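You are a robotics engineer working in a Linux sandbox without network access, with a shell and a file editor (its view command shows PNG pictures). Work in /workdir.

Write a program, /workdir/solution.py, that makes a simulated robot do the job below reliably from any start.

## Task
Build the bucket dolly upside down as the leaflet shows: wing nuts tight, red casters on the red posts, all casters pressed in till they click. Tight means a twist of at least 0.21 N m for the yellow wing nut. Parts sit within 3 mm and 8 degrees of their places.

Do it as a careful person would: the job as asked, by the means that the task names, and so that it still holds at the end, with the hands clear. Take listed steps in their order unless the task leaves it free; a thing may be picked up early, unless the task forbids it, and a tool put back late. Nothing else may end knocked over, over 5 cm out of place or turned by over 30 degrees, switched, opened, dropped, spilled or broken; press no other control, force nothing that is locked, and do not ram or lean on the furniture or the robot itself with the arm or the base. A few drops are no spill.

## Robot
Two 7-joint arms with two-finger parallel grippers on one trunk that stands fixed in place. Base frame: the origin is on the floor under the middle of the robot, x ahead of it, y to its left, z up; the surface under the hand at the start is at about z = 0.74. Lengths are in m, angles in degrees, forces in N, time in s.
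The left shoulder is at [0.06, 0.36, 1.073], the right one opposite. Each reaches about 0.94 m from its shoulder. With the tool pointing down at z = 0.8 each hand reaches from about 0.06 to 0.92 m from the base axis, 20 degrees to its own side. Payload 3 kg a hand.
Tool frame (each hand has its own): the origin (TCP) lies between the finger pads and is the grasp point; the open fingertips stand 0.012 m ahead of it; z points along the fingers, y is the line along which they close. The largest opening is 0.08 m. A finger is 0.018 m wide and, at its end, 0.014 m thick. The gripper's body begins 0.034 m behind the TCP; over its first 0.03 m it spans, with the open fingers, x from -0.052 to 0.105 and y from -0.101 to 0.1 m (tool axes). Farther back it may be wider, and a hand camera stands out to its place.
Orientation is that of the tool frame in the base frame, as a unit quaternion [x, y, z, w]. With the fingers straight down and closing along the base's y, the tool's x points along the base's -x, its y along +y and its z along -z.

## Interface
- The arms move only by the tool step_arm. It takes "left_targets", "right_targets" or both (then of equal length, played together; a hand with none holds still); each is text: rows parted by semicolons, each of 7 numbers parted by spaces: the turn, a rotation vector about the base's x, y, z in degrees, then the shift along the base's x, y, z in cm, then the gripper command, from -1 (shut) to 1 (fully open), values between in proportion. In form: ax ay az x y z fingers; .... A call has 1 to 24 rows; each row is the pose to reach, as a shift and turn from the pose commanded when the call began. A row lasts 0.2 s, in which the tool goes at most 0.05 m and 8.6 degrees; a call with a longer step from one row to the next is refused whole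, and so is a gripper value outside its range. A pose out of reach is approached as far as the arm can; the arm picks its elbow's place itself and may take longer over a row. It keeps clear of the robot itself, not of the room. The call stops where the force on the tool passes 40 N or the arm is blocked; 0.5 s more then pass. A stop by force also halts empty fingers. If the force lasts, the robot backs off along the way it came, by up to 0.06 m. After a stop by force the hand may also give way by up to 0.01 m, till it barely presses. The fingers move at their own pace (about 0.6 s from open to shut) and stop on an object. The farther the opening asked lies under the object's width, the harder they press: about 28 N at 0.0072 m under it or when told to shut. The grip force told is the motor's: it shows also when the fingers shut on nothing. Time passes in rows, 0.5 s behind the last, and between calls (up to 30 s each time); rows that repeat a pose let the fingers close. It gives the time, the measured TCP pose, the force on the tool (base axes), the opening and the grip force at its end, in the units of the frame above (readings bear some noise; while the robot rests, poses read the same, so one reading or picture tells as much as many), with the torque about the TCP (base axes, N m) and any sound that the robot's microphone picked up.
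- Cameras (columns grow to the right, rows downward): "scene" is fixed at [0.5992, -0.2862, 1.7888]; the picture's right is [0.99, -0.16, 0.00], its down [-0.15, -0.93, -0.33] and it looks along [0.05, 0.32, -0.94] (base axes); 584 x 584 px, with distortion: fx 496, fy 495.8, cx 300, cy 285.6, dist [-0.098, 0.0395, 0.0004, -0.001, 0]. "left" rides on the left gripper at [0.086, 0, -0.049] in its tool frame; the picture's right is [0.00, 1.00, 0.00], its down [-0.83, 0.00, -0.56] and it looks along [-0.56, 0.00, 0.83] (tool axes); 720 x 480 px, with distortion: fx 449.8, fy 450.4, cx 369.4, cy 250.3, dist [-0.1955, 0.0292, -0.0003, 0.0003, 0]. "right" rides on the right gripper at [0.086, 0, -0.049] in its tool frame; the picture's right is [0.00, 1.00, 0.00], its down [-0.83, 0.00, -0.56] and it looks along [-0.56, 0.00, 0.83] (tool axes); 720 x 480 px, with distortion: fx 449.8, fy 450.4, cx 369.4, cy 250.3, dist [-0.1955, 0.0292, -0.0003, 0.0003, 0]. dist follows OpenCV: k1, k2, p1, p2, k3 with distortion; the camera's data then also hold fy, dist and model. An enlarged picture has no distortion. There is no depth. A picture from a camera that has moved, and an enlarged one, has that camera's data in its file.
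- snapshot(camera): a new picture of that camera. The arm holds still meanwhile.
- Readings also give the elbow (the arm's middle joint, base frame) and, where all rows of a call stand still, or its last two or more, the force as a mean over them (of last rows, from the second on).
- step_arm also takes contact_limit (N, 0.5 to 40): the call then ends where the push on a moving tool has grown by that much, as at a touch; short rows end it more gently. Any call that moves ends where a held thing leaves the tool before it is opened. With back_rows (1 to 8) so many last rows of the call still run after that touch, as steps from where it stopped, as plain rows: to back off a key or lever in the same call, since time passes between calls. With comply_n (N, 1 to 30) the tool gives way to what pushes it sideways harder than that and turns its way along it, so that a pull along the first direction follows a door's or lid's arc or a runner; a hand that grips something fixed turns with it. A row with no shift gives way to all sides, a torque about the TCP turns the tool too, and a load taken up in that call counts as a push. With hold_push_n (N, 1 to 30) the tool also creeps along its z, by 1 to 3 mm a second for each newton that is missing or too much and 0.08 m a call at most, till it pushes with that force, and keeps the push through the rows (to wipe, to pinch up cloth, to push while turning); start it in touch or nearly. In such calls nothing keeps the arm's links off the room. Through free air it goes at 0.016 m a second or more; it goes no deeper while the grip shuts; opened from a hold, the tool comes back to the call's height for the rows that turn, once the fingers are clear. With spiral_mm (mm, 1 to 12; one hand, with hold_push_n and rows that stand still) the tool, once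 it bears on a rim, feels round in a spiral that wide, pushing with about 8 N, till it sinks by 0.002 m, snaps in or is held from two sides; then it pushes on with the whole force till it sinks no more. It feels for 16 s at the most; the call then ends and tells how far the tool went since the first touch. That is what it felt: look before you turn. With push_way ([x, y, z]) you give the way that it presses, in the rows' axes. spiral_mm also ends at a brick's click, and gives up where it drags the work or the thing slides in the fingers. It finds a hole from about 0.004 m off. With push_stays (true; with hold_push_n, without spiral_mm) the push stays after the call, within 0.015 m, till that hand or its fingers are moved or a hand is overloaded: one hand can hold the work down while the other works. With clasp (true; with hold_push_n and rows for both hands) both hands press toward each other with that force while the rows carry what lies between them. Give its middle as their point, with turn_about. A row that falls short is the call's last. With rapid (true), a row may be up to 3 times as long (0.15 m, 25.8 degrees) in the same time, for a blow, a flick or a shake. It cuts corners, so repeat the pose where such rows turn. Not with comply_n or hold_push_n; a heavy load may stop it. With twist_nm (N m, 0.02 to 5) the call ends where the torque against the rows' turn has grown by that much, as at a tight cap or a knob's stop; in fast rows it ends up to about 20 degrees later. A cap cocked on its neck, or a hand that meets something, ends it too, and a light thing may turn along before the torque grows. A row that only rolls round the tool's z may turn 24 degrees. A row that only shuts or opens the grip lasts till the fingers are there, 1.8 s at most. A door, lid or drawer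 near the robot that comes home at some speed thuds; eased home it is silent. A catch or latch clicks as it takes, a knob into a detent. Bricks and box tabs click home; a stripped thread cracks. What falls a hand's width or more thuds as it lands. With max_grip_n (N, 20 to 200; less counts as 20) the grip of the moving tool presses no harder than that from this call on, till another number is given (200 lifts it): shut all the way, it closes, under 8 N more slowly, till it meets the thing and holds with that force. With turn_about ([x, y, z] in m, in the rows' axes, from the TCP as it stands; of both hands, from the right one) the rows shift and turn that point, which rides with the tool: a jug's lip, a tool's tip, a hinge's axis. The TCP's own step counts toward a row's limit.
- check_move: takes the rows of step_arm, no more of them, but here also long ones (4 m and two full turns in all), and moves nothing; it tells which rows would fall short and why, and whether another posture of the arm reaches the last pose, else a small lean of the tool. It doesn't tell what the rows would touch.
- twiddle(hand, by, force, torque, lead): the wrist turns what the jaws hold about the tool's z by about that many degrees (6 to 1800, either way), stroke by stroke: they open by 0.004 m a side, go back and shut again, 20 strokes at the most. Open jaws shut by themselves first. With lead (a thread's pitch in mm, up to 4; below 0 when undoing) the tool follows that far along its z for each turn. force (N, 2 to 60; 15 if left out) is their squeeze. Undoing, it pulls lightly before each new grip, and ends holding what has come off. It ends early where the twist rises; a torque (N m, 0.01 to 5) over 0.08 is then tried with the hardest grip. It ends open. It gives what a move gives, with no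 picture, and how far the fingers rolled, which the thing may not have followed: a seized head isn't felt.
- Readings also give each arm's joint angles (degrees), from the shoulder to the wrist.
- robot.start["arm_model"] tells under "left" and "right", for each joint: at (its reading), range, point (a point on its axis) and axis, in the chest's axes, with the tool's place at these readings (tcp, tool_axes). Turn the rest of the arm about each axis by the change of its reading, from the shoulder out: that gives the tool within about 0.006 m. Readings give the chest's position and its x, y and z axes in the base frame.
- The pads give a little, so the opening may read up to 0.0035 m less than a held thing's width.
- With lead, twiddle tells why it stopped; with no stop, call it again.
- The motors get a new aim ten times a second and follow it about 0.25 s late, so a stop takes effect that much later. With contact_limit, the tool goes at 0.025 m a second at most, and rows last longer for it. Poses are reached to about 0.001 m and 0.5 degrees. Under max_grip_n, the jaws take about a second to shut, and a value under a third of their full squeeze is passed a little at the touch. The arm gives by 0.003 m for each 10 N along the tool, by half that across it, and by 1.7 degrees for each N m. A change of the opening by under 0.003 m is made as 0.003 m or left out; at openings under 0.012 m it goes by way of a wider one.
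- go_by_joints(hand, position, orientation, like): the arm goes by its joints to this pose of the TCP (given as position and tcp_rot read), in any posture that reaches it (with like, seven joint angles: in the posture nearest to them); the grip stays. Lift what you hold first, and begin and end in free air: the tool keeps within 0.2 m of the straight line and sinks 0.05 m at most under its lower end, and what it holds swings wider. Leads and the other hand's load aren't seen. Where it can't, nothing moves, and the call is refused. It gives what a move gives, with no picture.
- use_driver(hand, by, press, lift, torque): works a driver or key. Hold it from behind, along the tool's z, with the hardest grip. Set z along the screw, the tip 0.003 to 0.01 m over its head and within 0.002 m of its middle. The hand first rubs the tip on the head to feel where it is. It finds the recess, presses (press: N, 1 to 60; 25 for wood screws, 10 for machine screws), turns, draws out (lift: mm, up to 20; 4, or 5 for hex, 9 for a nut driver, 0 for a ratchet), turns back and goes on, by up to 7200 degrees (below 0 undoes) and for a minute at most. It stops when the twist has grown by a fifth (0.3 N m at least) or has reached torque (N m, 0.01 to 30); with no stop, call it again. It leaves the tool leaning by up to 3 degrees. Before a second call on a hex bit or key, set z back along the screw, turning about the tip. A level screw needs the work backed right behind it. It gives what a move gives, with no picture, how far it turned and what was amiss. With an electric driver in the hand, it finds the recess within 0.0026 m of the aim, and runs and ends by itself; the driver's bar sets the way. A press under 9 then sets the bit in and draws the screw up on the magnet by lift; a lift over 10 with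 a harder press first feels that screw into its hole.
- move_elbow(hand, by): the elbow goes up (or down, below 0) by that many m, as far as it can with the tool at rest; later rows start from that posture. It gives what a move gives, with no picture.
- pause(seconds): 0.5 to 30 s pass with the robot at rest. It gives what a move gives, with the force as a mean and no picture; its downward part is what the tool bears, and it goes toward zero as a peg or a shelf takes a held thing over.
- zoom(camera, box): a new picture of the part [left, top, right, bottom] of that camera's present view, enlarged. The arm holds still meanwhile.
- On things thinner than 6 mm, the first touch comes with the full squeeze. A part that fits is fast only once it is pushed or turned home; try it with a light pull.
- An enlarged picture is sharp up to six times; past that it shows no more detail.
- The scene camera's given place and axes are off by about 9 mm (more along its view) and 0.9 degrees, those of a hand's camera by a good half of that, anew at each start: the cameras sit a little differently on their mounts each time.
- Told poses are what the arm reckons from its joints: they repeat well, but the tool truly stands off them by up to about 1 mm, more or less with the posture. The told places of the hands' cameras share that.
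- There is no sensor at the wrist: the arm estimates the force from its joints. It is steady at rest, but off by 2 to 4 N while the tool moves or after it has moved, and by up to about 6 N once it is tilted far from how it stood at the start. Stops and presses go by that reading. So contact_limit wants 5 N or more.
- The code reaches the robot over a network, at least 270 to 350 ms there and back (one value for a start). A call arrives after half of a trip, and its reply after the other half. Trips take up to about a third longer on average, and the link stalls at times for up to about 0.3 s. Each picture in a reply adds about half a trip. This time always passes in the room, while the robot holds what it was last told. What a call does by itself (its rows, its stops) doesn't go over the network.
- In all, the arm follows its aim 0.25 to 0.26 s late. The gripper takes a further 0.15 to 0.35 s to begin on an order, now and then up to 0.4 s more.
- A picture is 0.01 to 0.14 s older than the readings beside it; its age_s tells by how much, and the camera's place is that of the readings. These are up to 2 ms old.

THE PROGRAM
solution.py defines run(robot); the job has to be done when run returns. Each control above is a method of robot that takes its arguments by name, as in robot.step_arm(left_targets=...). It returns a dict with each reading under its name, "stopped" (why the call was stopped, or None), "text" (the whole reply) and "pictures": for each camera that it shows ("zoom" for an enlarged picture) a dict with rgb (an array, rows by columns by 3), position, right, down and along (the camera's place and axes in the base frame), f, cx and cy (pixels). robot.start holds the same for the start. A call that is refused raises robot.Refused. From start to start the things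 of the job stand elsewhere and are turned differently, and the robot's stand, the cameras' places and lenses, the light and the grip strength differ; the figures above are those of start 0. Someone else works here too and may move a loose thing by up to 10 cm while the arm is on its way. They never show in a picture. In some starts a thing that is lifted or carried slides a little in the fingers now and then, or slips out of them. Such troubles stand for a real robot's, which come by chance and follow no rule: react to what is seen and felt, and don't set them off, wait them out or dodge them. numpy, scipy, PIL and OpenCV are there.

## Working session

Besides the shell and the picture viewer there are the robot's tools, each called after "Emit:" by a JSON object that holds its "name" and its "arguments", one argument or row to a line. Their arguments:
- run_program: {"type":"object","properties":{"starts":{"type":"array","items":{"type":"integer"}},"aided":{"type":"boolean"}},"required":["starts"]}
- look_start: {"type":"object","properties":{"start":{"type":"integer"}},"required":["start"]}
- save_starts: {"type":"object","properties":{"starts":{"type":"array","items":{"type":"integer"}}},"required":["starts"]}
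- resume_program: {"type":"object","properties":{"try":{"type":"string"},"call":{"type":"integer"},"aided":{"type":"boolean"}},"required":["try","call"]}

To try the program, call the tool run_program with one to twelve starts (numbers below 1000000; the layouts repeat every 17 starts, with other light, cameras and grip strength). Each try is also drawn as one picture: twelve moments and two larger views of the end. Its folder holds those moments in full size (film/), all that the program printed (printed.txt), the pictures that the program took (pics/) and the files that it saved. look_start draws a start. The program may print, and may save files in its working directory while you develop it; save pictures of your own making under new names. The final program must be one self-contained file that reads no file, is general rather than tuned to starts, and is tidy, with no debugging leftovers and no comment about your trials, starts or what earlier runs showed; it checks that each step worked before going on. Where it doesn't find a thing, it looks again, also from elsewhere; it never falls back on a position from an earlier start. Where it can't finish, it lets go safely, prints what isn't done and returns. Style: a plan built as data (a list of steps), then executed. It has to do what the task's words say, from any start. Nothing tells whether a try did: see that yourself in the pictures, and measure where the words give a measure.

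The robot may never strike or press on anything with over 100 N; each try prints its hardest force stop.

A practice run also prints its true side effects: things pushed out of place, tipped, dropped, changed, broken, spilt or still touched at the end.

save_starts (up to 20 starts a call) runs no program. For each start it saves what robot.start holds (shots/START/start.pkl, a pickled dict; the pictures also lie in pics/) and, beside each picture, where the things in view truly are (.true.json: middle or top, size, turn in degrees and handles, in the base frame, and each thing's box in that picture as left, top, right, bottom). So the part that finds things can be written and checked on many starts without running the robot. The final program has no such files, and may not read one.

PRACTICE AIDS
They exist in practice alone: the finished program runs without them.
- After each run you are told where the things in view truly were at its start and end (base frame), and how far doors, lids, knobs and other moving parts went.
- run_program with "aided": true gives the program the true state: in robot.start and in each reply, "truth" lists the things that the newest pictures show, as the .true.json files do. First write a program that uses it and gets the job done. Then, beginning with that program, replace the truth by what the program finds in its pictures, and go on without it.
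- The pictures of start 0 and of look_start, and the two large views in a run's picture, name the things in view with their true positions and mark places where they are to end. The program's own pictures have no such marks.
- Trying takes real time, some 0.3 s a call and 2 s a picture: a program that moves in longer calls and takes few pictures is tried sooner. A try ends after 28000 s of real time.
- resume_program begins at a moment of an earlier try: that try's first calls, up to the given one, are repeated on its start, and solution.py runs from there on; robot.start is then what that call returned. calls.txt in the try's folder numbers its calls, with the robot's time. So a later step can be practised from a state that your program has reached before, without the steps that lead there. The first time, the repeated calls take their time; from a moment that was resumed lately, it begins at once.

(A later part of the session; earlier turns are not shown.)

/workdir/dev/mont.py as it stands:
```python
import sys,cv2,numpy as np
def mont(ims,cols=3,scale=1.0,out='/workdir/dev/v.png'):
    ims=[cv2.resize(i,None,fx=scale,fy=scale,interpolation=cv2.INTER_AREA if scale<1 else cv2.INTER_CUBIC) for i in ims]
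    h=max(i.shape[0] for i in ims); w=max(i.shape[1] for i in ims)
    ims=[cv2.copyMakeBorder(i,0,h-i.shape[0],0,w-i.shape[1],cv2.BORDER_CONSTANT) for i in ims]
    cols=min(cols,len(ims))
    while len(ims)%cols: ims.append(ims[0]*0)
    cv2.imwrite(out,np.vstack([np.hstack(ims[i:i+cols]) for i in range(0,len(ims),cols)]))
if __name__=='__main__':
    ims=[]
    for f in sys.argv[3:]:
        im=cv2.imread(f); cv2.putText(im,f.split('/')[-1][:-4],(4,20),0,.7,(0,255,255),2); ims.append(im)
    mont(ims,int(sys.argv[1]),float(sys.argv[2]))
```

```bash
cd /workdir; cat src/g_arm.py
```

```text
# ---------------------------------------------------------------- the arms

class Trouble(Exception):
    """Something went wrong that another attempt may mend."""


CAMERA_IN_TOOL = pose(np.array([Y, unit([-0.8273, 0, -0.5619]), unit([-0.5619, 0, 0.8273])]).T, (0.086, 0, -0.0488))
UPPER_ARM, FOREARM, FOREARM_KINK, WRIST_OFFSET, WRIST_TO_TOOL = 0.3266, 0.3928, np.radians(12.1), 0.088, 0.207
TWIST_MIDDLE, TWIST_RANGE = -45.0, 158.0
WIDEST = 0.08
ROW_SHIFT, ROW_TURN, ROW_ROLL, MOST_ROWS = 0.045, 8.0, 22.6, 21

FINGER = Shape([prism([(0, -34), (27, -34), (27, -24), (14, 12), (0, 12)], -9.5, 9.5, "grey", pose(np.array([Y, Z, X]).T))], 10)

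Posture = namedtuple("Posture", "wrist forearm hinge slack bend twist")


def pointing(yaw, lean=(0.0, 0.0)):
    """The tool turned by yaw about the vertical, then leant by so many degrees toward x and y."""
    return turn((lean[1], -lean[0], 0), 1) @ turn(Z, yaw) @ DOWN


def yaw_and_lean(tool):
    z = tool[:3, 2]
    return heading(aligning(z, -Z) @ -tool[:3, 0]), unit(z[:2]) * angle_between(z, -Z)


def straight(start, goal, stride=ROW_SHIFT):
    """Poses a row apart that lead from start to goal."""
    count = int(np.ceil(max(length(goal[:3, 3] - start[:3, 3]) / stride, turn_between(start, goal) / ROW_TURN, 1)))
    return [blend(start, goal, (k + 1) / count) for k in range(count)]


def near(a, b, distance, degrees):
    return length(a[:3, 3] - b[:3, 3]) < distance and turn_between(a, b) < degrees


class Camera:
    def __init__(self, name, shake):
        self.name, self.shake = name, shake
        self.mount = np.eye(4)
        self.balance = np.ones(3)
        self.calibrated = False

    def take(self, robot, box=None):
        if box is None:
            return View(robot.snapshot(camera=self.name)["pictures"][self.name], self)
        return View(robot.zoom(camera=self.name, box=[int(v) for v in box])["pictures"]["zoom"], self)


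class Arm:
    def __init__(self, robot, name):
        self.robot, self.name = robot, name
        self.side = 1 if name == "left" else -1
        self.shoulder = np.array([0.06, 0.36 * self.side, 1.073])
        self.parking = pose(pointing(50 * self.side), (0.3, 0.65 * self.side, 1.08))
        self.camera = Camera(name, ARM_ERROR)
        self.snaps = 0
        self.note(robot.start)
        self.opening = WIDEST
        self.home_joints = None

    def note(self, reply):
        self.pose = pose(Rotation.from_quat(reply[self.name + "_tcp_rot"]).as_matrix(), reply[self.name + "_position"])
        self.width = reply[self.name + "_width"]
        self.squeeze = reply[self.name + "_gripper_force"]
        self.joints = np.array(reply[self.name + "_joint angles"])
        self.snaps += any(sound in str(reply.get("heard", "")) for sound in ("snap", "click"))

    def posture(self, tools):
        """With the elbow up: the wrist's place and axes, the reach to spare, and the wrist's bend and twist."""
        x, z = tools[..., :3, 0], tools[..., :3, 2]
        flange = tools[..., :3, 3] - WRIST_TO_TOOL * z
        forearm = unit(flange - self.shoulder)
        for _ in range(5):
            ahead = unit(forearm - np.sum(forearm * z, axis=-1, keepdims=True) * z)
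            wrist = flange - WRIST_OFFSET * ahead
            span = np.linalg.norm(wrist - self.shoulder, axis=-1, keepdims=True)
            along = (wrist - self.shoulder) / span
            cosine = (FOREARM ** 2 + span ** 2 - UPPER_ARM ** 2) / (2 * FOREARM * span)
            dip = np.arccos(np.clip(cosine, -1, 1)) + FOREARM_KINK
            forearm = np.cos(dip) * along - np.sin(dip) * unit(Z - along[..., 2:] * along)
        bend = np.degrees(np.arcsin(np.clip(np.sum(forearm * ahead, axis=-1), -1, 1)))
        outward = np.sum(ahead * unit((flange - self.shoulder) * (1, 1, 0)), axis=-1)
        twist = self.side * np.degrees(np.arctan2(np.sum(np.cross(ahead, x) * z, axis=-1), -np.sum(ahead * x, axis=-1)))
        return Posture(wrist, forearm, np.cross(ahead, z), UPPER_ARM + FOREARM - span[..., 0],
                       np.where(outward > -0.2, bend, -bend), wrapped(twist - TWIST_MIDDLE))

    def reaches(self, tools, spare=0.0):
        posture = self.posture(tools)
        return ((posture.slack > (3 + spare) * MM) & (posture.bend > 10 + 2 * spare)
                & (np.abs(posture.twist) < TWIST_RANGE - 2 * spare))

    def inward(self, point):
        return unit((self.shoulder - point) * (1, 1, 0))

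    def raised(self, tool, height):
        """The tool at that height or above, drawn in as far as the reach demands."""
        if height <= tool[2, 3]:
            return tool
        tool = shift(z=height - tool[2, 3]) @ tool
        return shift(*max(0.0, 1.2 * (4 * MM - self.posture(tool).slack)) * self.inward(tool[:3, 3])) @ tool

    def fingers(self):
        """The fingers as shapes that hide things from the camera."""
        return [(FINGER, self.pose @ spin(Z, angle) @ shift(y=self.width / 2)) for angle in (0, 180)]

    @staticmethod
    def rows_text(steps):
        return "; ".join(" ".join(f"{v:.4f}" for v in (*rotation, *(100 * np.asarray(move)), 2 * opening / WIDEST - 1))
                         for rotation, move, opening in steps)

    def steps_to(self, poses):
        return [(Rotation.from_matrix(p[:3, :3] @ self.pose[:3, :3].T).as_rotvec(degrees=True),
                 p[:3, 3] - self.pose[:3, 3], self.opening) for p in poses]

    def play(self, steps, **options):
        """Runs rows of (turn, shift, opening); tells whether a limit that was asked for ended them."""
        rotation, move, opening = steps[-1]
        aim = pose(turn(rotation, 1) @ self.pose[:3, :3], self.pose[:3, 3] + move)
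        reply = self.robot.step_arm(**{self.name + "_targets": self.rows_text(steps)}, **options)
        self.note(reply)
        self.opening = opening
        stopped = reply["stopped"] or ""
        if "out of reach" in reply["text"]:
            raise Trouble(f"the {self.name} arm fell short")
        if stopped and "asked" not in stopped:
            raise Trouble(stopped)
        if not stopped and "hold_push_n" not in options and near(self.pose, aim, 2.5 * MM, 2):
            self.pose = aim
        return bool(stopped)

    def follow(self, poses):
        """Goes along the poses through free air, and makes sure that it got there."""
        for part in np.array_split(np.array(poses), int(np.ceil(len(poses) / MOST_ROWS))):
            self.play(self.steps_to(part))
            if not near(self.pose, part[-1], 0.012, 5):
                raise Trouble(f"the {self.name} hand was held up")

    def go(self, goal, stride=ROW_SHIFT):
        self.follow(straight(self.pose, goal, stride))

    def go_by_joints(self, goal, like=None):
        options = {} if like is None else {"like": [float(angle) for angle in like]}
        self.note(self.robot.go_by_joints(hand=self.name, position=goal[:3, 3].tolist(),
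                                          orientation=Rotation.from_matrix(goal[:3, :3]).as_quat().tolist(), **options))

    def feel(self, goal, limit=8.0):
        """Goes to the goal until it meets something; tells how far short it stayed."""
        for _ in range(5):
            before = length(goal[:3, 3] - self.pose[:3, 3])
            if not self.play(self.steps_to(straight(self.pose, goal, max(0.005, before / MOST_ROWS))), contact_limit=limit):
                return 0.0
            left = length(goal[:3, 3] - self.pose[:3, 3])
            if left < 1.2 * MM or before - left < 1.5 * MM:
                break
        return left

    def grip(self, opening):
        self.play([(np.zeros(3), np.zeros(3), float(np.clip(opening, 0, WIDEST)))])

    @staticmethod
    def roll_steps(start, end, opening, rise=(0.0, 0.0), rate=ROW_ROLL):
        """Rows that turn the upright tool from one angle and height to another."""
        shares = np.linspace(0, 1, int(np.ceil(abs(end - start) / rate + 1e-6)) + 1)[1:]
        return [((start + k * (end - start)) * Z, (rise[0] + k * (rise[1] - rise[0])) * Z, opening) for k in shares]

    def look(self):
        view = self.camera.take(self.robot)
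        self.pose = view.told @ inverse(CAMERA_IN_TOOL)
        return view

    def facing(self, point, distance, yaw, lean=(0.0, 0.0)):
        """The tool pose at which the hand's camera looks at the point from that far."""
        rotation = pointing(yaw, lean)
        return pose(rotation, point - rotation @ (distance * CAMERA_IN_TOOL[:3, 2] + CAMERA_IN_TOOL[:3, 3]))

    def swings(self, start, goal):
        """Ways from start to goal for which the arm's joints suffice: direct or drawn in, either way round."""
        (yaw, lean), (last_yaw, last_lean) = yaw_and_lean(start), yaw_and_lean(goal)
        short = wrapped(last_yaw - yaw)
        for swing, drawn_in in itertools.product((short, short - np.copysign(360, short)), (0, 0.03, 0.06, 0.15)):
            way = goal[:3, 3] - start[:3, 3]
            count = int(np.ceil(max((length(way) + 2 * drawn_in) / ROW_SHIFT,
                                    np.hypot(swing, length(last_lean - lean)) / ROW_TURN, 1)))
            poses = []
            for share in np.linspace(0, 1, count + 1):
                at, bulge = start[:3, 3] + share * way, np.sin(np.pi * share)
                at = at + drawn_in * bulge * self.inward(at)
                leaning = (lean + share * (last_lean - lean)) * (1 - bulge * min(drawn_in / 0.1, 1))
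                poses.append(pose(pointing(yaw + share * swing, leaning), at))
            if count == 1 or self.reaches(np.array(poses[1:-1]), -2).all():
                yield np.array(poses)
```

```bash
cd /workdir; cat src/h_world.py
```

```text
# ---------------------------------------------------------------- what is on the table

WORK_MIDDLE = np.array([0.75, 0.0, TABLE])
ON_TABLE = [(np.eye(3), 360)]
SEEN = 0.42
COARSE = (6, 5, 4, 3, 2.5, 2, 1.5, 1.2, 1)
FINE = (2, 1.5, 1.2, 1, 0.8)


class Thing:
    def __init__(self, kind, at):
        self.kind, self.shape, self.at = kind, SHAPES[kind], at
        self.misses = 0

    @property
    def core(self):
        return apply(self.at, self.shape.core)

    def floor_under(self, point):
        """The height of this thing's core solid if the point lies over it, else of the table."""
        solid = self.shape.solids[0]
        local = np.r_[apply(inverse(self.at), point)[:2], self.shape.core[2]]
        return TABLE + solid.rings[..., 2].max() * np.all(solid.normals @ local < solid.offsets)

    def stamp(self, heights):
        """Raises a map of heights to this thing's top."""
        for solid in self.shape.solids:
            corners = apply(self.at, solid.rings.reshape(-1, 3))
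            (x0, y0), (x1, y1) = ROOM.cells(corners.min(axis=0)), ROOM.cells(corners.max(axis=0))
            cells = np.dstack(np.mgrid[x0:x1 + 1, y0:y1 + 1]) * ROOM.step + ROOM.low
            normals = solid.normals @ self.at[:3, :3].T
            rise = np.where(np.abs(normals[:, 2]) < 1e-6, 1e-6, normals[:, 2])
            z = (solid.offsets + normals @ self.at[:3, 3] - cells @ normals[:, :2].T) / rise
            top, bottom = z[..., rise > 0].min(axis=2), z[..., rise < 0].max(axis=2)
            patch = heights[x0:x1 + 1, y0:y1 + 1]
            np.maximum(patch, np.where(top > bottom, top, 0), out=patch)

    def outline(self, view):
        """The cells of the table that the thing covers in the picture."""
        mask = np.zeros(ROOM.size, np.uint8)
        for solid in self.shape.solids:
            x, y = ROOM.cells(on_plane(apply(self.at, solid.rings.reshape(-1, 3)), view.eye, TABLE))
            cv2.fillConvexPoly(mask, cv2.convexHull(np.int32(np.c_[y, x])), 1)
        return mask


def distance_inside(mask):
    return cv2.distanceTransform(np.uint8(mask), cv2.DIST_L2, 5) * ROOM.step


def slid_to(at, point, eye, height):
    """The pose moved along the line of sight till that point of it has the height."""
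    return shift(*(on_plane(point, eye, height) - point)) @ at


def doubt_of(at):
    return spread((1, 1, 15), (6, 6, 0.7)) if tilt(at) < 6 else spread(12, (8, 8, 5))


def find_base(view, centre, span):
    """The base's pose in a picture, told apart from its turned likenesses by the red posts."""
    shape, anywhere = SHAPES["base"], np.ones(ROOM.size, np.uint8)
    view.blockers = []
    found = [fit(shape, at, [view], (10, 8, 6, 4, 3, 3), UPRIGHT)
             for at in candidates(view, shape, ON_TABLE, TABLE, centre, span, anywhere, anywhere, 3)]
    at = max(found, key=lambda p: likeness(shape, p, view), default=None)
    if at is None or likeness(shape, at, view) < 0.3:
        return None
    rim = np.array([15 * MM * toward(angle) + height * Z for angle in ANY_TURN for height in (0.045, 0.055, POST_TOP)])
    red = [nearest(view.colours, view.pixels(apply(at @ post, rim)))[:, COLOURS.index("red")].mean() for post in POSTS]
    wanted = [k for k, colour in enumerate(POST_COLOURS) if colour == "red"]
    return at @ spin(Z, 72 * max(range(5), key=lambda j: sum(red[(k + j) % 5] for k in wanted)))


def share_in_sight(thing, view):
    """How much of the thing lies in the picture with no blocker before it."""
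    points = apply(thing.at, sight_of(thing.shape, thing.at, view).face)
    ahead = (points - view.eye) @ view.place[:3, 2] > 0.03
    return float(np.mean(ahead & view.inside(view.pixels(points)) & view.shows(points)))


def overlap(a, b):
    return any(np.mean(one.shape.depth(apply(inverse(one.at) @ other.at, evenly(other.shape.points, 80))) > -MM) > 0.2
               or length(one.core - other.core) < 0.012 for one, other in ((a, b), (b, a)))


class World:
    def __init__(self):
        self.base = None
        self.trays, self.loose = [], []
        self.built = {}
        self.table = self.bulky = self.ground = None

    def seated(self, seat):
        return Thing(seat.kind, self.base.at @ self.built[seat])

    def things(self):
        return [self.base] + self.trays + self.loose + [self.seated(seat) for seat in self.built]

    def floor_at(self, point):
        return max(thing.floor_under(point) for thing in [self.base] + self.trays)

    def heights(self, without=()):
        """The height of everything but the given things and seats, cell by cell."""
        heights = self.ground.copy()
        for thing in [self.base] + self.trays + self.loose + [self.seated(s) for s in self.built if s not in without]:
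            if thing not in without:
                thing.stamp(heights)
        return heights

    def holders(self):
        """The cups and fitted sockets that take a caster's stem, with the thing that each is on."""
        cups = [(seat, tray) for tray in self.trays if tray.kind == "caster tray" for seat in CUP_SEATS]
        return cups + [(seat, self.base) for seat, socket in zip(CASTER_SEATS, SOCKET_SEATS)
                       if socket in self.built and seat not in self.built]

    def block_view(self, view, point, radius, hand=()):
        """Tells the view what may hide a thing of that radius at the point; the thing itself doesn't."""
        view.blockers = list(hand)
        for thing in self.things():
            away = thing.core - point
            aside = length(np.cross(away, unit(view.eye - point)))
            if length(away) > 3 * MM and aside < radius + 1.3 * thing.shape.radius:
                view.blockers.append((thing.shape, thing.at))

    def map_table(self, view):
        """Finds the table top by the colour round the base; tells which of its cells show something else."""
        points = ROOM.points(TABLE)
        pixels = view.pixels(points)
        r, g, b = np.log(sample(view.smooth, pixels) + 10).transpose(2, 0, 1)
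        tint = np.dstack([r - g, b - g])
        away = np.linalg.norm(points - self.base.at[:3, 3], axis=2)
        ring = tint[(away > 0.13) & (away < 0.2) & (nearest(view.colours, pixels).max(axis=2) < 0.5)]
        bare = (np.abs(tint - np.median(ring, axis=0)) < (0.1, 0.12)).all(axis=2) & view.inside(pixels)
        bare = cv2.morphologyEx(np.uint8(bare), cv2.MORPH_OPEN, ROOM.disc(6 * MM))
        labels = ndimage.label(bare | (cv2.dilate(self.base.outline(view), ROOM.disc(0.02)) & (away < 0.125)))[0]
        sizes = np.bincount(labels.ravel()) * ROOM.step ** 2
        near = np.unique(labels[(away < 0.3) & (labels > 0)])
        top = np.isin(labels, near[sizes[near] > 0.01])
        self.table = np.zeros(ROOM.size, np.uint8)
        cv2.fillConvexPoly(self.table, cv2.convexHull(cv2.findNonZero(np.uint8(top))), 1)
        return self.table & ~bare & 1

    def map_ground(self, view, covered):
        """Gives a height to the bulky things that aren't of the kit, and to all that lies beyond the table."""
        for thing in self.things():
            covered = covered & ~cv2.dilate(thing.outline(view), ROOM.disc(8 * MM)) & 1
        bulky = cv2.dilate(cv2.morphologyEx(covered, cv2.MORPH_OPEN, ROOM.disc(0.035)), ROOM.disc(0.03)) & covered
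        paper = nearest(view.colours, view.pixels(ROOM.points(TABLE)))[..., COLOURS.index("white")]
        labels, count = ndimage.label(bulky)
        tops = np.r_[0, np.where(ndimage.mean(paper, labels, range(1, count + 1)) > 0.25, 0.35, 0.07)]
        near_side = np.maximum.accumulate(self.table[::-1], axis=0)[::-1]
        beyond = np.clip(1.6 * (distance_inside(1 - near_side) - 0.05), 0, 0.2)
        self.bulky = bulky
        self.ground = np.float32(TABLE + beyond + np.minimum(0.01 + 3 * distance_inside(bulky), tops[labels]))

    def settle_tray(self, tray, view, reaches):
        """Fits the tray whichever way round suits the picture; tells how well."""
        starts = [tray.at @ shift(*5 * MM * way) for way in (0 * X, X, -X, Y, -Y)] + [tray.at @ spin(Z, 180)]
        options = [fit(tray.shape, at, [view], reaches, spread((0.02, 0.02, 3), (8, 8, 0.3))) for at in starts]
        qualities = [match_quality(tray.shape, at, [view], 1.0) - 0.015 * (k > 0) for k, at in enumerate(options)]
        if max(qualities) > 0.3:
            tray.at = options[int(np.argmax(qualities))]
        return max(qualities)

    def find_trays(self, view):
        self.trays = []
        inner = distance_inside(self.table) > 0.03
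        for kind in ("socket tray", "caster tray"):
            view.blockers = []
            trays = [Thing(kind, at) for at in candidates(view, SHAPES[kind], [(np.eye(3), 180)], TABLE, WORK_MIDDLE, 0.6,
                                                          inner, self.table, 2)]
            qualities = [self.settle_tray(tray, view, (6, 4, 3, 3)) for tray in trays]
            if max(qualities, default=0) > 0.3:
                self.trays.append(trays[int(np.argmax(qualities))])

    def settle(self, kind, at, view, hand=()):
        """A part's rough pose, set on what bears it and fitted to the picture; and how well it fits."""
        shape = SHAPES[kind]
        core = apply(at, shape.core)
        if tilt(at) < 6 and kind.endswith("caster"):
            stands = [anchor.at @ seat.at @ shift(z=seat.rests_at) for seat, anchor in self.holders()]
            options = [(slid_to(at, at[:3, 3], view.eye, stand[2, 3]), stand) for stand in stands]
            at = next((p for p, stand in options if length(p[:3, 3] - stand[:3, 3]) < 0.012), at)
        else:
            above = core[2] - apply(at, shape.corners)[:, 2].min()
            at = slid_to(at, core, view.eye, self.floor_at(core) + above)
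        self.block_view(view, apply(at, shape.core), shape.radius, hand)
        view.blockers = [(s, p) for s, p in view.blockers if s is not shape or length(apply(p, s.core) - core) > 0.012]
        at = fit(shape, at, [view], COARSE, doubt_of(at))
        return likeness(shape, at, view), at

    def search(self, kind, view, centre, span, wanted, rests, hand=()):
        """Adds up to so many parts of a kind that the picture shows round the centre; tells which."""
        shape, known = SHAPES[kind], self.loose + [self.seated(seat) for seat in self.built]
        free = cv2.erode(self.table, ROOM.disc(4 * MM)) & ~cv2.erode(self.bulky, ROOM.disc(0.03)) & 1
        for thing in known:
            free &= ~cv2.erode(thing.outline(view), ROOM.disc(2 * MM))
        rough = candidates(view, shape, rests, TABLE + 2 * MM, centre, span, free, self.table,
                           3 + wanted * (2 if len(rests) == 1 else 5))
        added = []
        for quality, at in sorted((self.settle(kind, at, view, hand) for at in rough), key=lambda pair: -pair[0]):
            thing = Thing(kind, at)
            if quality > SEEN and len(added) < wanted and not any(overlap(thing, other) for other in known + added):
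                thing.quality = quality
                added.append(thing)
        self.loose += added
        return added

    def refit(self, thing, view, hand=()):
        """Fits a known thing anew to a close picture; tells how well it shows there."""
        self.block_view(view, thing.core, thing.shape.radius, hand)
        if thing in self.trays:
            return self.settle_tray(thing, view, (4, 3, 2, 1.5))
        doubt = spread((0.02, 0.02, 2), (5, 5, 1)) if thing is self.base else doubt_of(thing.at)
        options = (fit(thing.shape, thing.at, [view], reaches, doubt) for reaches in (FINE, COARSE))
        quality, at = max(((likeness(thing.shape, at, view), at) for at in options), key=lambda pair: pair[0])
        if quality > SEEN:
            thing.at = at
        return quality

    def review(self, view, hand):
        """Fits anew all that a close picture shows well."""
        for thing in [self.base] + self.trays + self.loose:
            view.blockers = list(hand)
            if share_in_sight(thing, view) > (0.7 if thing in self.loose else 0.2):
                self.refit(thing, view, hand)

    def sits(self, seat, at):
        """Whether a part at this pose is in the seat, pressed or screwed home or not yet."""
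        local = inverse(self.base.at @ seat.at) @ at
        askew = min(abs(wrapped(heading(local[:3, 0]) - angle)) for angle in seat.turns) if seat in BRACE_SEATS else 0
        return (length(local[:2, 3]) < 2.5 * MM and -2 * MM < local[2, 3] < seat.rests_at + 2.2 * MM
                and tilt(local) < (15 if seat in NUT_SEATS else 6) and askew < 5)
```

```bash
cd /workdir; cat src/i_plan.py
```

```text
# ---------------------------------------------------------------- choosing grasps, places and ways

def box_points(xs, ys, zs):
    return np.array(list(itertools.product(xs, ys, zs)), float) * MM


def carried(tools, points):
    """Points given in the tool's frame, for each of many tool poses."""
    return points @ tools[:, :3, :3].transpose(0, 2, 1) + tools[:, None, :3, 3]


def ramp(value, fine, bad):
    return np.clip((value - fine) / (bad - fine), 0, 1)


STAND_OFF, HOVER, FINGER_SLACK = 70 * MM, 18 * MM, 4.5 * MM
BODY = np.vstack([box_points((-20, 0, 20), range(-100, 101, 20), [-34]), box_points((-32, 32), range(-100, 101, 20), (-65, -100)),
                  box_points((-52, -36), (-16, 16), (-44, -66, -90)), box_points((75, 105), (-15, 15), (-40, -75)),
                  box_points([52], [0], [-70]), box_points((-40, 0, 40), (-40, 0, 40), (-125, -160)),
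                  box_points((-20, 20), (75, 100), [-130])])
BALL = 65 * MM * sphere_points(30)[14:]
ONE_FINGER = np.vstack([box_points((-9, -3, 3, 9), (0.5, 6, 12, 18.5), [12])]
                       + [box_points((-9, 0, 9), (0.5, 10, thick), [z]) for z, thick in ((0, 20), (-12, 25), (-24, 31))])
FINGERS = np.vstack([ONE_FINGER, ONE_FINGER * (1, -1, 1)])
RELAY_COST, DEAD_END, GOOD_ENOUGH = 3.0, 40.0, 8.0

Target = namedtuple("Target", "seat anchor at")
Pick = namedtuple("Pick", "cost arm thing width tool")
Place = namedtuple("Place", "cost target tool")


@dataclass
class Load:
    """A part in a hand, with its pose in the tool's frame."""
    arm: Arm
    kind: str
    within: np.ndarray
    width: float


class Relief:
    """The height of everything, widened by three margins."""

    def __init__(self, heights):
        self.tight, self.wide, self.broad = (cv2.dilate(heights, ROOM.disc(radius * MM)) for radius in (2, 6, 14))

    @staticmethod
    def above(heights, points):
        return (points[..., 2] - heights[ROOM.cells(points)]).min(axis=-1)

    def finger_room(self, tools, widths):
        """The room under the fingers, a little wider open than the widths, with the least and with a good margin."""
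        points = carried(tools, FINGERS + np.sign(FINGERS) * Y * np.reshape(widths, (-1, 1, 1)) / 2)
        return self.above(self.tight, points), self.above(self.wide, points)

    def body_room(self, arm, tools):
        """The room under the gripper's body, its camera and the links of the wrist."""
        posture = arm.posture(tools)
        links = np.stack([tools[:, :3, 3] - WRIST_TO_TOOL * tools[:, :3, 2], posture.wrist, posture.wrist + 0.085 * posture.hinge,
                          posture.wrist + 0.06 * posture.hinge - 0.13 * posture.forearm], axis=1)
        balls = (links[:, :, None] + BALL).reshape(len(tools), 4 * len(BALL), 3)
        return np.minimum(self.above(self.broad, carried(tools, BODY)), self.above(self.broad, balls) - 8 * MM)


class Planner:
    def __init__(self, world, arms):
        self.world, self.arms = world, arms
        self.failures = []

    def strain(self, arm, relief, tools, widths):
        """What it costs to work at these tool poses: infinite where the arm doesn't reach or the hand doesn't fit."""
        shape = tools.shape[:-2]
        tools, widths = tools.reshape(-1, 4, 4), np.broadcast_to(widths, shape).ravel()
        cost = np.full(len(tools), np.inf)
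        lean = np.degrees(np.arccos(np.clip(-tools[:, 2, 2], -1, 1)))
        usable = np.flatnonzero((lean < 62) & (np.linalg.norm(tools[:, :2, 3] - arm.shoulder[:2], axis=1) < 0.95))
        for index in np.array_split(usable, 1 + len(usable) // 8000):
            index = index[arm.reaches(tools[index])]
            index = index[arm.reaches(tools[index] @ shift(z=-STAND_OFF)) & arm.reaches(shift(z=0.045) @ tools[index])]
            tight, wide = relief.finger_room(tools[index], widths[index])
            index, tight, wide = (values[tight > MM] for values in (index, tight, wide))
            body = np.minimum(relief.body_room(arm, tools[index]), relief.body_room(arm, tools[index] @ shift(z=-STAND_OFF)))
            posture = arm.posture(tools[index])
            cost[index] = (np.where(body > 2 * MM, ramp(body, 15 * MM, 2 * MM), np.inf) + (lean[index] / 30) ** 2
                           + 1.5 * ramp(wide, 0, -8 * MM) + 0.7 * ramp(tight, 3.5 * MM, MM)
                           + ramp(posture.slack, 15 * MM, 3 * MM) + ramp(posture.bend, 22, 10)
                           + ramp(np.abs(posture.twist), 125, TWIST_RANGE) + np.abs(posture.twist) / 400)
        for failed_arm, failed in self.failures:
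            alike = np.sum(tools[:, :3, :3] * failed[:3, :3], axis=(1, 2)) > 2.85
            cost += 2.5 * (failed_arm is arm) * alike * (np.linalg.norm(tools[:, :3, 3] - failed[:3, 3], axis=1) < 0.025)
        return cost.reshape(shape)

    @staticmethod
    def way_cost(arm, tools):
        """A small cost for getting to these poses, so that a choice once made is kept."""
        far = np.linalg.norm(tools[..., :3, 3] - arm.pose[:3, 3], axis=-1)
        turned = np.sum(tools[..., :3, :3] * arm.pose[:3, :3], axis=(-2, -1))
        return 0.6 * ramp(far, 0.1, 0.6) + 0.6 * ramp(turned, 2.99, 2.93) + 0.6 * ramp(far, 0.075, 0.1)

    def free_spots(self, relief):
        """Flat places well inside the table: some that both hands reach, and some of the roomiest."""
        world = self.world
        low = cv2.erode(relief.tight, ROOM.disc(0.012))
        flat = (relief.broad - low < 1.5 * MM) & (distance_inside(world.table) > 0.05) & (world.bulky == 0)
        points = ROOM.points(TABLE)[::10, ::10].reshape(-1, 3)
        points = points[flat[ROOM.cells(points)]]
        points[:, 2] = [world.floor_at(point) for point in points]
        reach = np.array([np.linalg.norm(points[:, :2] - arm.shoulder[:2], axis=1) for arm in self.arms])
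        room = np.minimum(distance_inside(relief.tight < TABLE + 0.02)[ROOM.cells(points)], 0.11)
        away = np.linalg.norm(points - world.base.core, axis=1)
        usable = (reach.min(axis=0) < 0.79) & (away < 0.5) & (np.abs(relief.tight[ROOM.cells(points)] - points[:, 2]) < 3 * MM)
        spots = []
        for merit, total in ((room / 2 - reach.max(axis=0), 7), (room - away / 8, 14)):
            for k in np.argsort(-merit):
                if usable[k] and len(spots) < total and all(length(points[k] - spot) > 0.05 for spot in spots):
                    spots.append(points[k])
        return spots

    def relays(self, kind, relief, upturned):
        """Where a part may be set down on its way, to be taken anew."""
        shape, targets = SHAPES[kind], []
        rests = KINDS[kind].set_down if upturned or kind.endswith("caster") else KINDS[kind].set_down[:1]
        outline = evenly(shape.points, 120)
        for spot, rest in itertools.product(self.free_spots(relief), rests):
            for yaw in ANY_TURN[:1] if kind == "socket" and rest[2, 2] > 0.99 else ANY_TURN:
                at = pose(turn(Z, yaw) @ rest)
                at[:3, 3] = spot - apply(at, shape.middle) * (1, 1, 0) - apply(at, shape.corners)[:, 2].min() * Z
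                if relief.wide[ROOM.cells(apply(at, outline))].max() < spot[2] + 2.5 * MM:
                    targets.append(Target(OPEN_FLOOR, None, at))
        if kind.endswith("caster"):
            targets += [Target(seat, anchor, anchor.at @ seat.at @ spin(Z, angle))
                        for seat, anchor in self.world.holders() for angle in seat.turns
                        if seat.kind != kind and self.vacant(anchor.at @ seat.at)]
        return targets

    def vacant(self, at):
        """Whether no loose part is in or over the mouth of a seat."""
        around = at[:3, 3] + np.array([radius * MM * toward(angle) for radius in (0, 10, 20) for angle in ANY_TURN[::2]])
        return not any(thing.shape.hides(apply(inverse(thing.at), around - 2 * MM * Z), apply(inverse(thing.at), around + Z)).any()
                       for thing in self.world.loose)

    def seat_value(self, seat, angle):
        """Far seats come first, while the hand has room; a caster's wheel had better point the right way at once."""
        point = apply(self.world.base.at, seat.at[:3, 3])
        nearness = 0.9 - min(length((point - arm.shoulder)[:2]) for arm in self.arms)
        return (6 * nearness + abs(wrapped(angle)) / 120) if seat in CASTER_SEATS else 0.0

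    def outlook(self, kind, seats, relief, relays):
        """The targets for a kind of part, the cost that remains at each, and the least cost in all for each arm and grasp."""
        base = self.world.base
        finals = [(seat, angle) for seat in seats if seat.kind == kind and self.vacant(base.at @ seat.at) for angle in seat.turns]
        targets = [Target(seat, base, base.at @ seat.at @ spin(Z, angle)) for seat, angle in finals] + relays
        values = np.array([self.seat_value(*final) for final in finals] + [DEAD_END] * len(relays))
        if not targets:
            return targets, values, {arm: np.inf for arm in self.arms}
        tools, widths, own = self.tools_for(kind, [shift(z=t.seat.let_go_at) @ t.at for t in targets], KINDS[kind].grasps)
        costs = {arm: self.strain(arm, relief, tools, widths).min(axis=1) for arm in self.arms}
        extra = np.array([RELAY_COST + (t.anchor is base) for t in relays])
        for _ in range(4):
            onward = {arm: (costs[arm] + values[:, None]).min(axis=0) for arm in self.arms}
            again = np.min([(costs[arm] + own + onward[arm]).min(axis=1) for arm in self.arms], axis=0)
            values[len(finals):] = np.minimum(again[len(finals):] + extra, DEAD_END)
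        return targets, values, onward

    @staticmethod
    def tools_for(kind, poses, grasps):
        """Tool poses by pose, symmetry and grasp; and each grasp's width and own cost."""
        turns = np.array([spin(Z, angle) for angle in KINDS[kind].symmetries])
        at, widths, own = (np.array(column) for column in zip(*grasps))
        return np.array(poses)[:, None, None] @ turns[:, None] @ at, widths, own

    def buried(self, thing):
        """Whether another loose part lies over this one."""
        points = apply(thing.at, evenly(thing.shape.points, 100))
        return any(other.shape.hides(apply(inverse(other.at), points), apply(inverse(other.at), points + Z), -MM).sum() > 3
                   for other in self.world.loose if other is not thing)

    def choose_pick(self, things, seats):
        """The part, arm and grasp with which one of the seats is filled most easily."""
        relief, best = Relief(self.world.heights()), Pick(np.inf, None, None, None, None)
        around = {thing: Relief(self.world.heights([thing])) for thing in things}
        for with_relays in (False, True):
            for kind in sorted({thing.kind for thing in things}):
                own_things = [thing for thing in things if thing.kind == kind]
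                relays = self.relays(kind, relief, any(tilt(t.at) > 100 for t in own_things)) if with_relays else []
                onward = self.outlook(kind, seats, relief, relays)[2]
                for thing, arm in itertools.product(own_things, self.arms):
                    tools, widths, own = self.tools_for(kind, [thing.at], KINDS[kind].grasps)
                    cost = (self.strain(arm, around[thing], tools, widths) + own + onward[arm] + self.way_cost(arm, tools)
                            + 4 * self.buried(thing) + 3 * thing.misses)
                    k = np.unravel_index(cost.argmin(), cost.shape)
                    best = min(best, Pick(cost[k], arm, thing, widths[k[2]], tools[k]), key=lambda pick: pick.cost)
            if best.cost < GOOD_ENOUGH:
                break
        if best.arm is None:
            raise Trouble(f"no grasp fits the {things[0].kind}")
        return best

    def choose_place(self, load, seats):
        """Where the held part goes next, and the tool's pose for the part to end there."""
        relief, best = Relief(self.world.heights()), Place(np.inf, None, None)
        upturned = angle_between(load.within[:3, 2], -Z) > 60
        for with_relays in (False, True):
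            relays = self.relays(load.kind, relief, upturned) if with_relays else []
            targets, values, _ = self.outlook(load.kind, seats, relief, relays)
            if targets:
                tools = self.tools_for(load.kind, [t.at for t in targets], [Grasp(inverse(load.within), load.width, 0)])[0][:, :, 0]
                lifted = np.array([shift(z=t.seat.let_go_at) for t in targets])[:, None] @ tools
                cost = self.strain(load.arm, relief, lifted, load.width) + values[:, None] + self.way_cost(load.arm, tools)
                k = np.unravel_index(cost.argmin(), cost.shape)
                best = min(best, Place(cost[k], targets[k[0]], tools[k]), key=lambda place: place.cost)
            if best.cost < GOOD_ENOUGH:
                break
        if best.target is None:
            raise Trouble(f"no place takes the {load.kind} as it is held")
        return best

    def route(self, arm, goal, width, load):
        """Rows that lead over everything to the goal, as low as may be; None if the joints allow no way."""
        relief = Relief(self.world.heights())
        for height in min(arm.pose[2, 3], goal[2, 3]) + np.arange(0, 0.31, 0.025):
            start, end = arm.raised(arm.pose, height), arm.raised(goal, height)
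            for way in arm.swings(start, end):
                tools = np.array([blend(a, b, share) for a, b in zip(way, way[1:]) for share in (0, 1 / 3, 2 / 3)] + [end])
                rooms = [relief.finger_room(tools, width)[1], relief.body_room(arm, tools)]
                if load is not None:
                    rooms.append(relief.above(relief.wide, carried(tools @ load.within, evenly(SHAPES[load.kind].points, 80))))
                if np.min(rooms) > 13 * MM:
                    up = [] if start is arm.pose else straight(arm.pose, start) + [start]
                    return up + list(way[1:]) + ([] if end is goal else [end] + straight(end, goal))
        return None

    def base_shift(self):
        """How to move the base so that its studs and posts are within easy reach, clear of all else."""
        world, base = self.world, self.world.base
        others = cv2.dilate(world.heights([base, *world.built]), ROOM.disc(6 * MM))
        outline = apply(base.at, base.shape.points)
        on_table = distance_inside(world.table)

        def shortfall(move):
            def far(seats):
                points = np.array([apply(base.at, seat.at[:3, 3]) + move for seat in seats])
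                return np.min([np.linalg.norm(points[:, :2] - arm.shoulder[:2], axis=1) for arm in self.arms], axis=0)
            return 10 * np.sum((far(NUT_SEATS) - 0.775).clip(0)) + np.sum((far(CASTER_SEATS) - 0.785).clip(0)) + 0.15 * length(move)

        def clear(move):
            way = outline + np.linspace(0, 1, 16)[1:, None, None] * move
            grazed = (others[ROOM.cells(way)] > way[..., 2] + 2 * MM).sum(axis=1)
            at_first = (others[ROOM.cells(outline)] > outline[:, 2] + 2 * MM).sum()
            return grazed.max() <= at_first and on_table[ROOM.cells(base.core + move)] > 0.125

        moves = sorted(box_points(range(0, -201, -5), range(-60, 61, 10), [0]), key=shortfall)
        best = next((move for move in moves if not move.any() or clear(move)))
        return best if shortfall(best) < shortfall(np.zeros(3)) - 0.012 else None
```

```bash
cd /workdir; cat dev/common.py dev/t13.py dev/t12.py dev/collect.py
```

```text
import pickle,glob,os,sys,time
for _f in sorted(glob.glob('/workdir/src/[a-j]_*.py')): exec(compile(open(_f).read(),_f,'exec'))
from mont import mont
class Cam0:
    def __init__(s): s.mount=np.eye(4); s.balance=np.ones(3); s.shake=ARM_ERROR
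def loadview(path,cam):
    p=pickle.load(open(path+'.pkl','rb')); p['rgb']=cv2.imread(path+'.png')[:,:,::-1].copy()
    v=View(p,cam); v.meta=p; v.name=path.split('/')[-1]; return v
def overlay(v,items,scale=2,crop=True,found=None):
    im=cv2.resize(v.rgb[:,:,::-1],None,fx=scale,fy=scale,interpolation=cv2.INTER_CUBIC); allp=[]
    for sh,at in items:
        i,o=sh.seen_edges(apply(inverse(at),v.eye)); P=apply(at,sh.points[i])
        px=(v.pixels(P)+.5)*scale-.5; ok=v.inside(px/scale)
        allp.append(px[ok])
        for p in px[ok]: cv2.circle(im,(int(p[0]*16),int(p[1]*16)),12,(0,255,0),-1,cv2.LINE_AA,4)
    if crop and sum(len(a) for a in allp):
        a=np.vstack(allp); lo=np.maximum(a.min(0)-25,0).astype(int); hi=(a.max(0)+25).astype(int); im=im[lo[1]:hi[1],lo[0]:hi[0]]
    return np.ascontiguousarray(im)
def fitsize(im,w=580,h=440):
    s=min(w/im.shape[1],h/im.shape[0]); return cv2.resize(im,None,fx=s,fy=s,interpolation=cv2.INTER_AREA if s<1 else cv2.INTER_CUBIC)
np.set_printoptions(precision=4,suppress=True,linewidth=200)
def basepose(t): return pose(turn(Z,t['yaw']),[*t['centre'][:2],.74])@shift(0,-.0128,0)
CAL=[12,12,10,8,6,5,4,4,3,3,2,2,1.5,1.5]
def dataset(d):
    class D: pass
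    D.cams={k:Camera(k,ARM_ERROR) for k in 'lrs'}
    D.v={os.path.basename(f)[:-4]:None for f in glob.glob(d+'/*.pkl')}
    for n in D.v: D.v[n]=loadview(d+'/'+n,D.cams[n[0] if n[1] in 'bt' and n[0] in 'lr' else 's'])
    D.truth=D.v['full'].meta['truth']; return D
def desc(T): return f"{(T[:3,3]*1000).round(1)} yaw {heading(T[:3,0]):.2f}"
def fk(m,q):
    T=np.eye(4); out=[]
    for p,a,at,v in zip(m['point'],m['axis'],m['at'],q):
        p=np.array(p)+[0,0,1.073]; out.append((apply(T,p),T[:3,:3]@a)); T=T@shift(*p)@spin(unit(a),v-at)@shift(*-p)
    return out,T@pose(np.array(m['tool_axes']).T,np.array(m['tcp'])+[0,0,1.073])
from common import *
class Fake:
    start={f'{h}_{k}':v for h in('left','right') for k,v in dict(tcp_rot=[0,1,0,0],position=[.6,0,1],width=.08,gripper_force=0).items()}
    for h in('left','right'): start[h+'_joint angles']=[0]*7
def loadworld(w):
    W=World(); W.table,W.bulky,W.ground=w['table'],w['bulky'],w['ground']
    for k,at in w['things']:
        t=Thing(k,at)
        if k=='base': W.base=t
        elif 'tray' in k: W.trays.append(t)
        else: W.loose.append(t)
    return W
def td(a,T):
    y,l=yaw_and_lean(T); p=a.posture(T); return f"({T[0,3]:.2f},{T[1,3]:.2f}) lean {length(l):.0f}@{heading(l):.0f} tw {p.twist:.0f} bend {p.bend:.0f} sl {p.slack*1e3:.0f}"
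def simulate(W,verbose=True):
    arms=[Arm(Fake,'left'),Arm(Fake,'right')]
    for a in arms: a.pose=a.parking
    P=Planner(W,arms); m=P.base_shift(); print('shift',m,desc(W.base.at)); n=0; noroute=0
    if m is not None: W.base.at=shift(*m)@W.base.at
    def trav(a,g,w,load):
        nonlocal noroute
        for o in arms:
            if o is not a: o.pose=o.parking
        r=P.route(a,g,w,load); a.pose=g
        if r is None: noroute+=1; print('     NO ROUTE')
        return len(r or [])
    for seats in(BRACE_SEATS,NUT_SEATS,SOCKET_SEATS,CASTER_SEATS):
        for _ in range(14):
            todo=[s for s in seats if s not in W.built]
            if not todo: break
            t=time.time()
            try:
                p=P.choose_pick([x for x in W.loose if x.kind in {s.kind for s in todo}],todo); a=p.arm
                r1=trav(a,p.tool@shift(z=-STAND_OFF),p.width,None); W.loose.remove(p.thing); load=Load(a,p.thing.kind,inverse(p.tool)@p.thing.at,p.width); a.pose=shift(z=.035)@p.tool
                q=P.choose_place(load,todo); r2=trav(a,shift(z=q.target.seat.mouth+HOVER)@q.tool,p.width,load); a.pose=q.tool@shift(z=-STAND_OFF); n+=1
            except Trouble as e: print('  TROUBLE',e); return
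            s=q.target.seat; at=q.tool@load.within
            if s in todo and s.kind==load.kind: W.built[s]=inverse(W.base.at)@at
            else: W.loose.append(Thing(load.kind,at))
            if verbose and(seats is CASTER_SEATS or s not in todo or p.cost>5): print(f"  {a.name[0]} {load.kind:11} t{tilt(p.thing.at):.0f} w{p.width*1e3:.0f} c{p.cost:.1f} {td(a,p.tool)} -> {s.name}{'' if s in W.built else '*'} c{q.cost:.1f} {td(a,q.tool)} rows {r1},{r2} {time.time()-t:.0f}s")
    print('  moves',n,'left',[s.name for s in CASTER_SEATS+SOCKET_SEATS if s not in W.built])
if __name__=='__main__':
    for s in sys.argv[1:]: print('start',s); simulate(loadworld(pickle.load(open(f'/workdir/dev/world{s}.pkl','rb'))))
from common import *
cal=pickle.load(open('/workdir/dev/cal014.pkl','rb')); ims=[]; maps=[]; Ws={}
for s in map(int,sys.argv[1:]):
    D=dataset(f'/workdir/runs/014_start{s}'); full=D.v['full']; t=time.time()
    for h in 'lrs': D.cams[h].mount=cal[s][h]
    D.cams['s'].shake=spread(.02,.1)
    W=World(); W.base=Thing('base',W.find_base(full)); cov=W.map_table(full); W.find_trays(full); W.map_ground(full,cov); print(s,desc(W.base.at),[desc(x.at) for x in W.trays],round(time.time()-t,1))
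    for kind,K in KINDS.items():
        t=time.time()
        for tile in (('tr','tm','tl') if 'caster' in kind else ('tl','tm','tr')):
            n=W.missing(kind,[]); v=D.v[tile]
            if n: W.search(kind,v,v.on_level([v.size/2],.74)[0],.27,n,K.rests)
        for th in W.loose:
            if th.kind==kind:
                m=apply(th.at,th.shape.middle); tr=min((x for x in D.truth if x['name'].endswith(kind)),key=lambda x:length(x['centre']-m))
                if th.quality<.7 or (length(m-tr['centre'])>.004 and kind!='brace'): print(f"   {kind:11} q {th.quality:.2f} err {((m-tr['centre'])*1e3).round(1)} tilt {tilt(th.at):.0f}/{tr['tilt']}")
        if W.missing(kind,[]): print('   missing',kind,W.missing(kind,[]),round(time.time()-t,1))
    W.map_ground(full,cov); Ws[s]=dict(things=[(x.kind,x.at) for x in W.things()],table=W.table,bulky=W.bulky,ground=W.ground)
    for n in('tl','tr'): ims.append(fitsize(overlay(D.v[n],[(x.shape,x.at) for x in W.loose+W.trays if (x.core[1]>W.base.core[1])==(n=='tl')])))
    h=cv2.applyColorMap(np.uint8(np.clip((W.heights()-.74)/.2,0,1)**.6*255),cv2.COLORMAP_TURBO); h[(W.table==0)]//=2; ims.append(fitsize(np.ascontiguousarray(h[::-1,::-1])))
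    pickle.dump(Ws[s],open(f'/workdir/dev/world{s}.pkl','wb'))
mont(ims,3)

import pickle,time
def save(v,name,**k):
    p=dict(position=v.told[:3,3],right=v.told[:3,0],down=v.told[:3,1],along=v.told[:3,2],f=v.f[0],fy=v.f[1],cx=v.centre[0]+.5,cy=v.centre[1]+.5,dist=v.dist,**k)
    cv2.imwrite(name+'.png',v.rgb[:,:,::-1]); pickle.dump(p,open(name+'.pkl','wb'))
def swing(a,goal):
    for path in a.swings(a.pose,goal): return a.follow(path[1:])
    raise Trouble('no way')
def view(a,point,dist,twist,lean,name):
    for pull in np.arange(0,.25,.02):
        p=point+pull*unit((a.shoulder-point)*(1,1,0)); az=heading(p-a.shoulder)
        T=a.facing(p,dist,az+twist,turn(Z,az)[:2,:2]@np.array(lean))
        if a.reaches(T,4) and T[0,3]<.77: break
    swing(a,T); save(a.look(),name,joints=a.joints,width=a.width,model=tuple(a.posture(a.pose)))
def run(robot):
    L,R=Arm(robot,'left'),Arm(robot,'right'); S=Camera('scene',spread(.3,3))
    for a in(L,R): swing(a,a.parking)
    r=robot.snapshot(camera='scene'); truth=r['truth']; v=View(r['pictures']['scene'],S); save(v,'full',truth=truth)
    b=np.array([t for t in truth if 'dolly' in t['name']][0]['centre'])
    for n,c in(('tl',[.75,b[1]+.27,.75]),('tm',[.73,b[1],.75]),('tr',[.75,b[1]-.27,.75])):
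        px=v.pixels(np.array(c)+.26*np.array([toward(a) for a in range(0,360,30)])); side=min(580,np.ptp(px,axis=0).max()); lo=np.clip((px.min(0)+px.max(0)-side)/2,0,583-side)
        save(S.take(robot,[*lo.astype(int),*(lo.astype(int)+int(side))]),n)
    for a in(L,R):
        s=a.side
        for i,(tw,ln) in enumerate([(s*80,(0,0)),(0,(0,-25*s)),(-s*60,(10,10*s)),(-s*130,(0,0))]): view(a,b+[0,0,.02],.3,tw,ln,f'{a.name[0]}b{i}')
        for i,(x,tw) in enumerate([(.66,-s*60),(.8,s*30)]): view(a,np.array([x,b[1]+s*.27,.76]),.27,tw,(0,0),f'{a.name[0]}t{i}')
        swing(a,a.parking)
```

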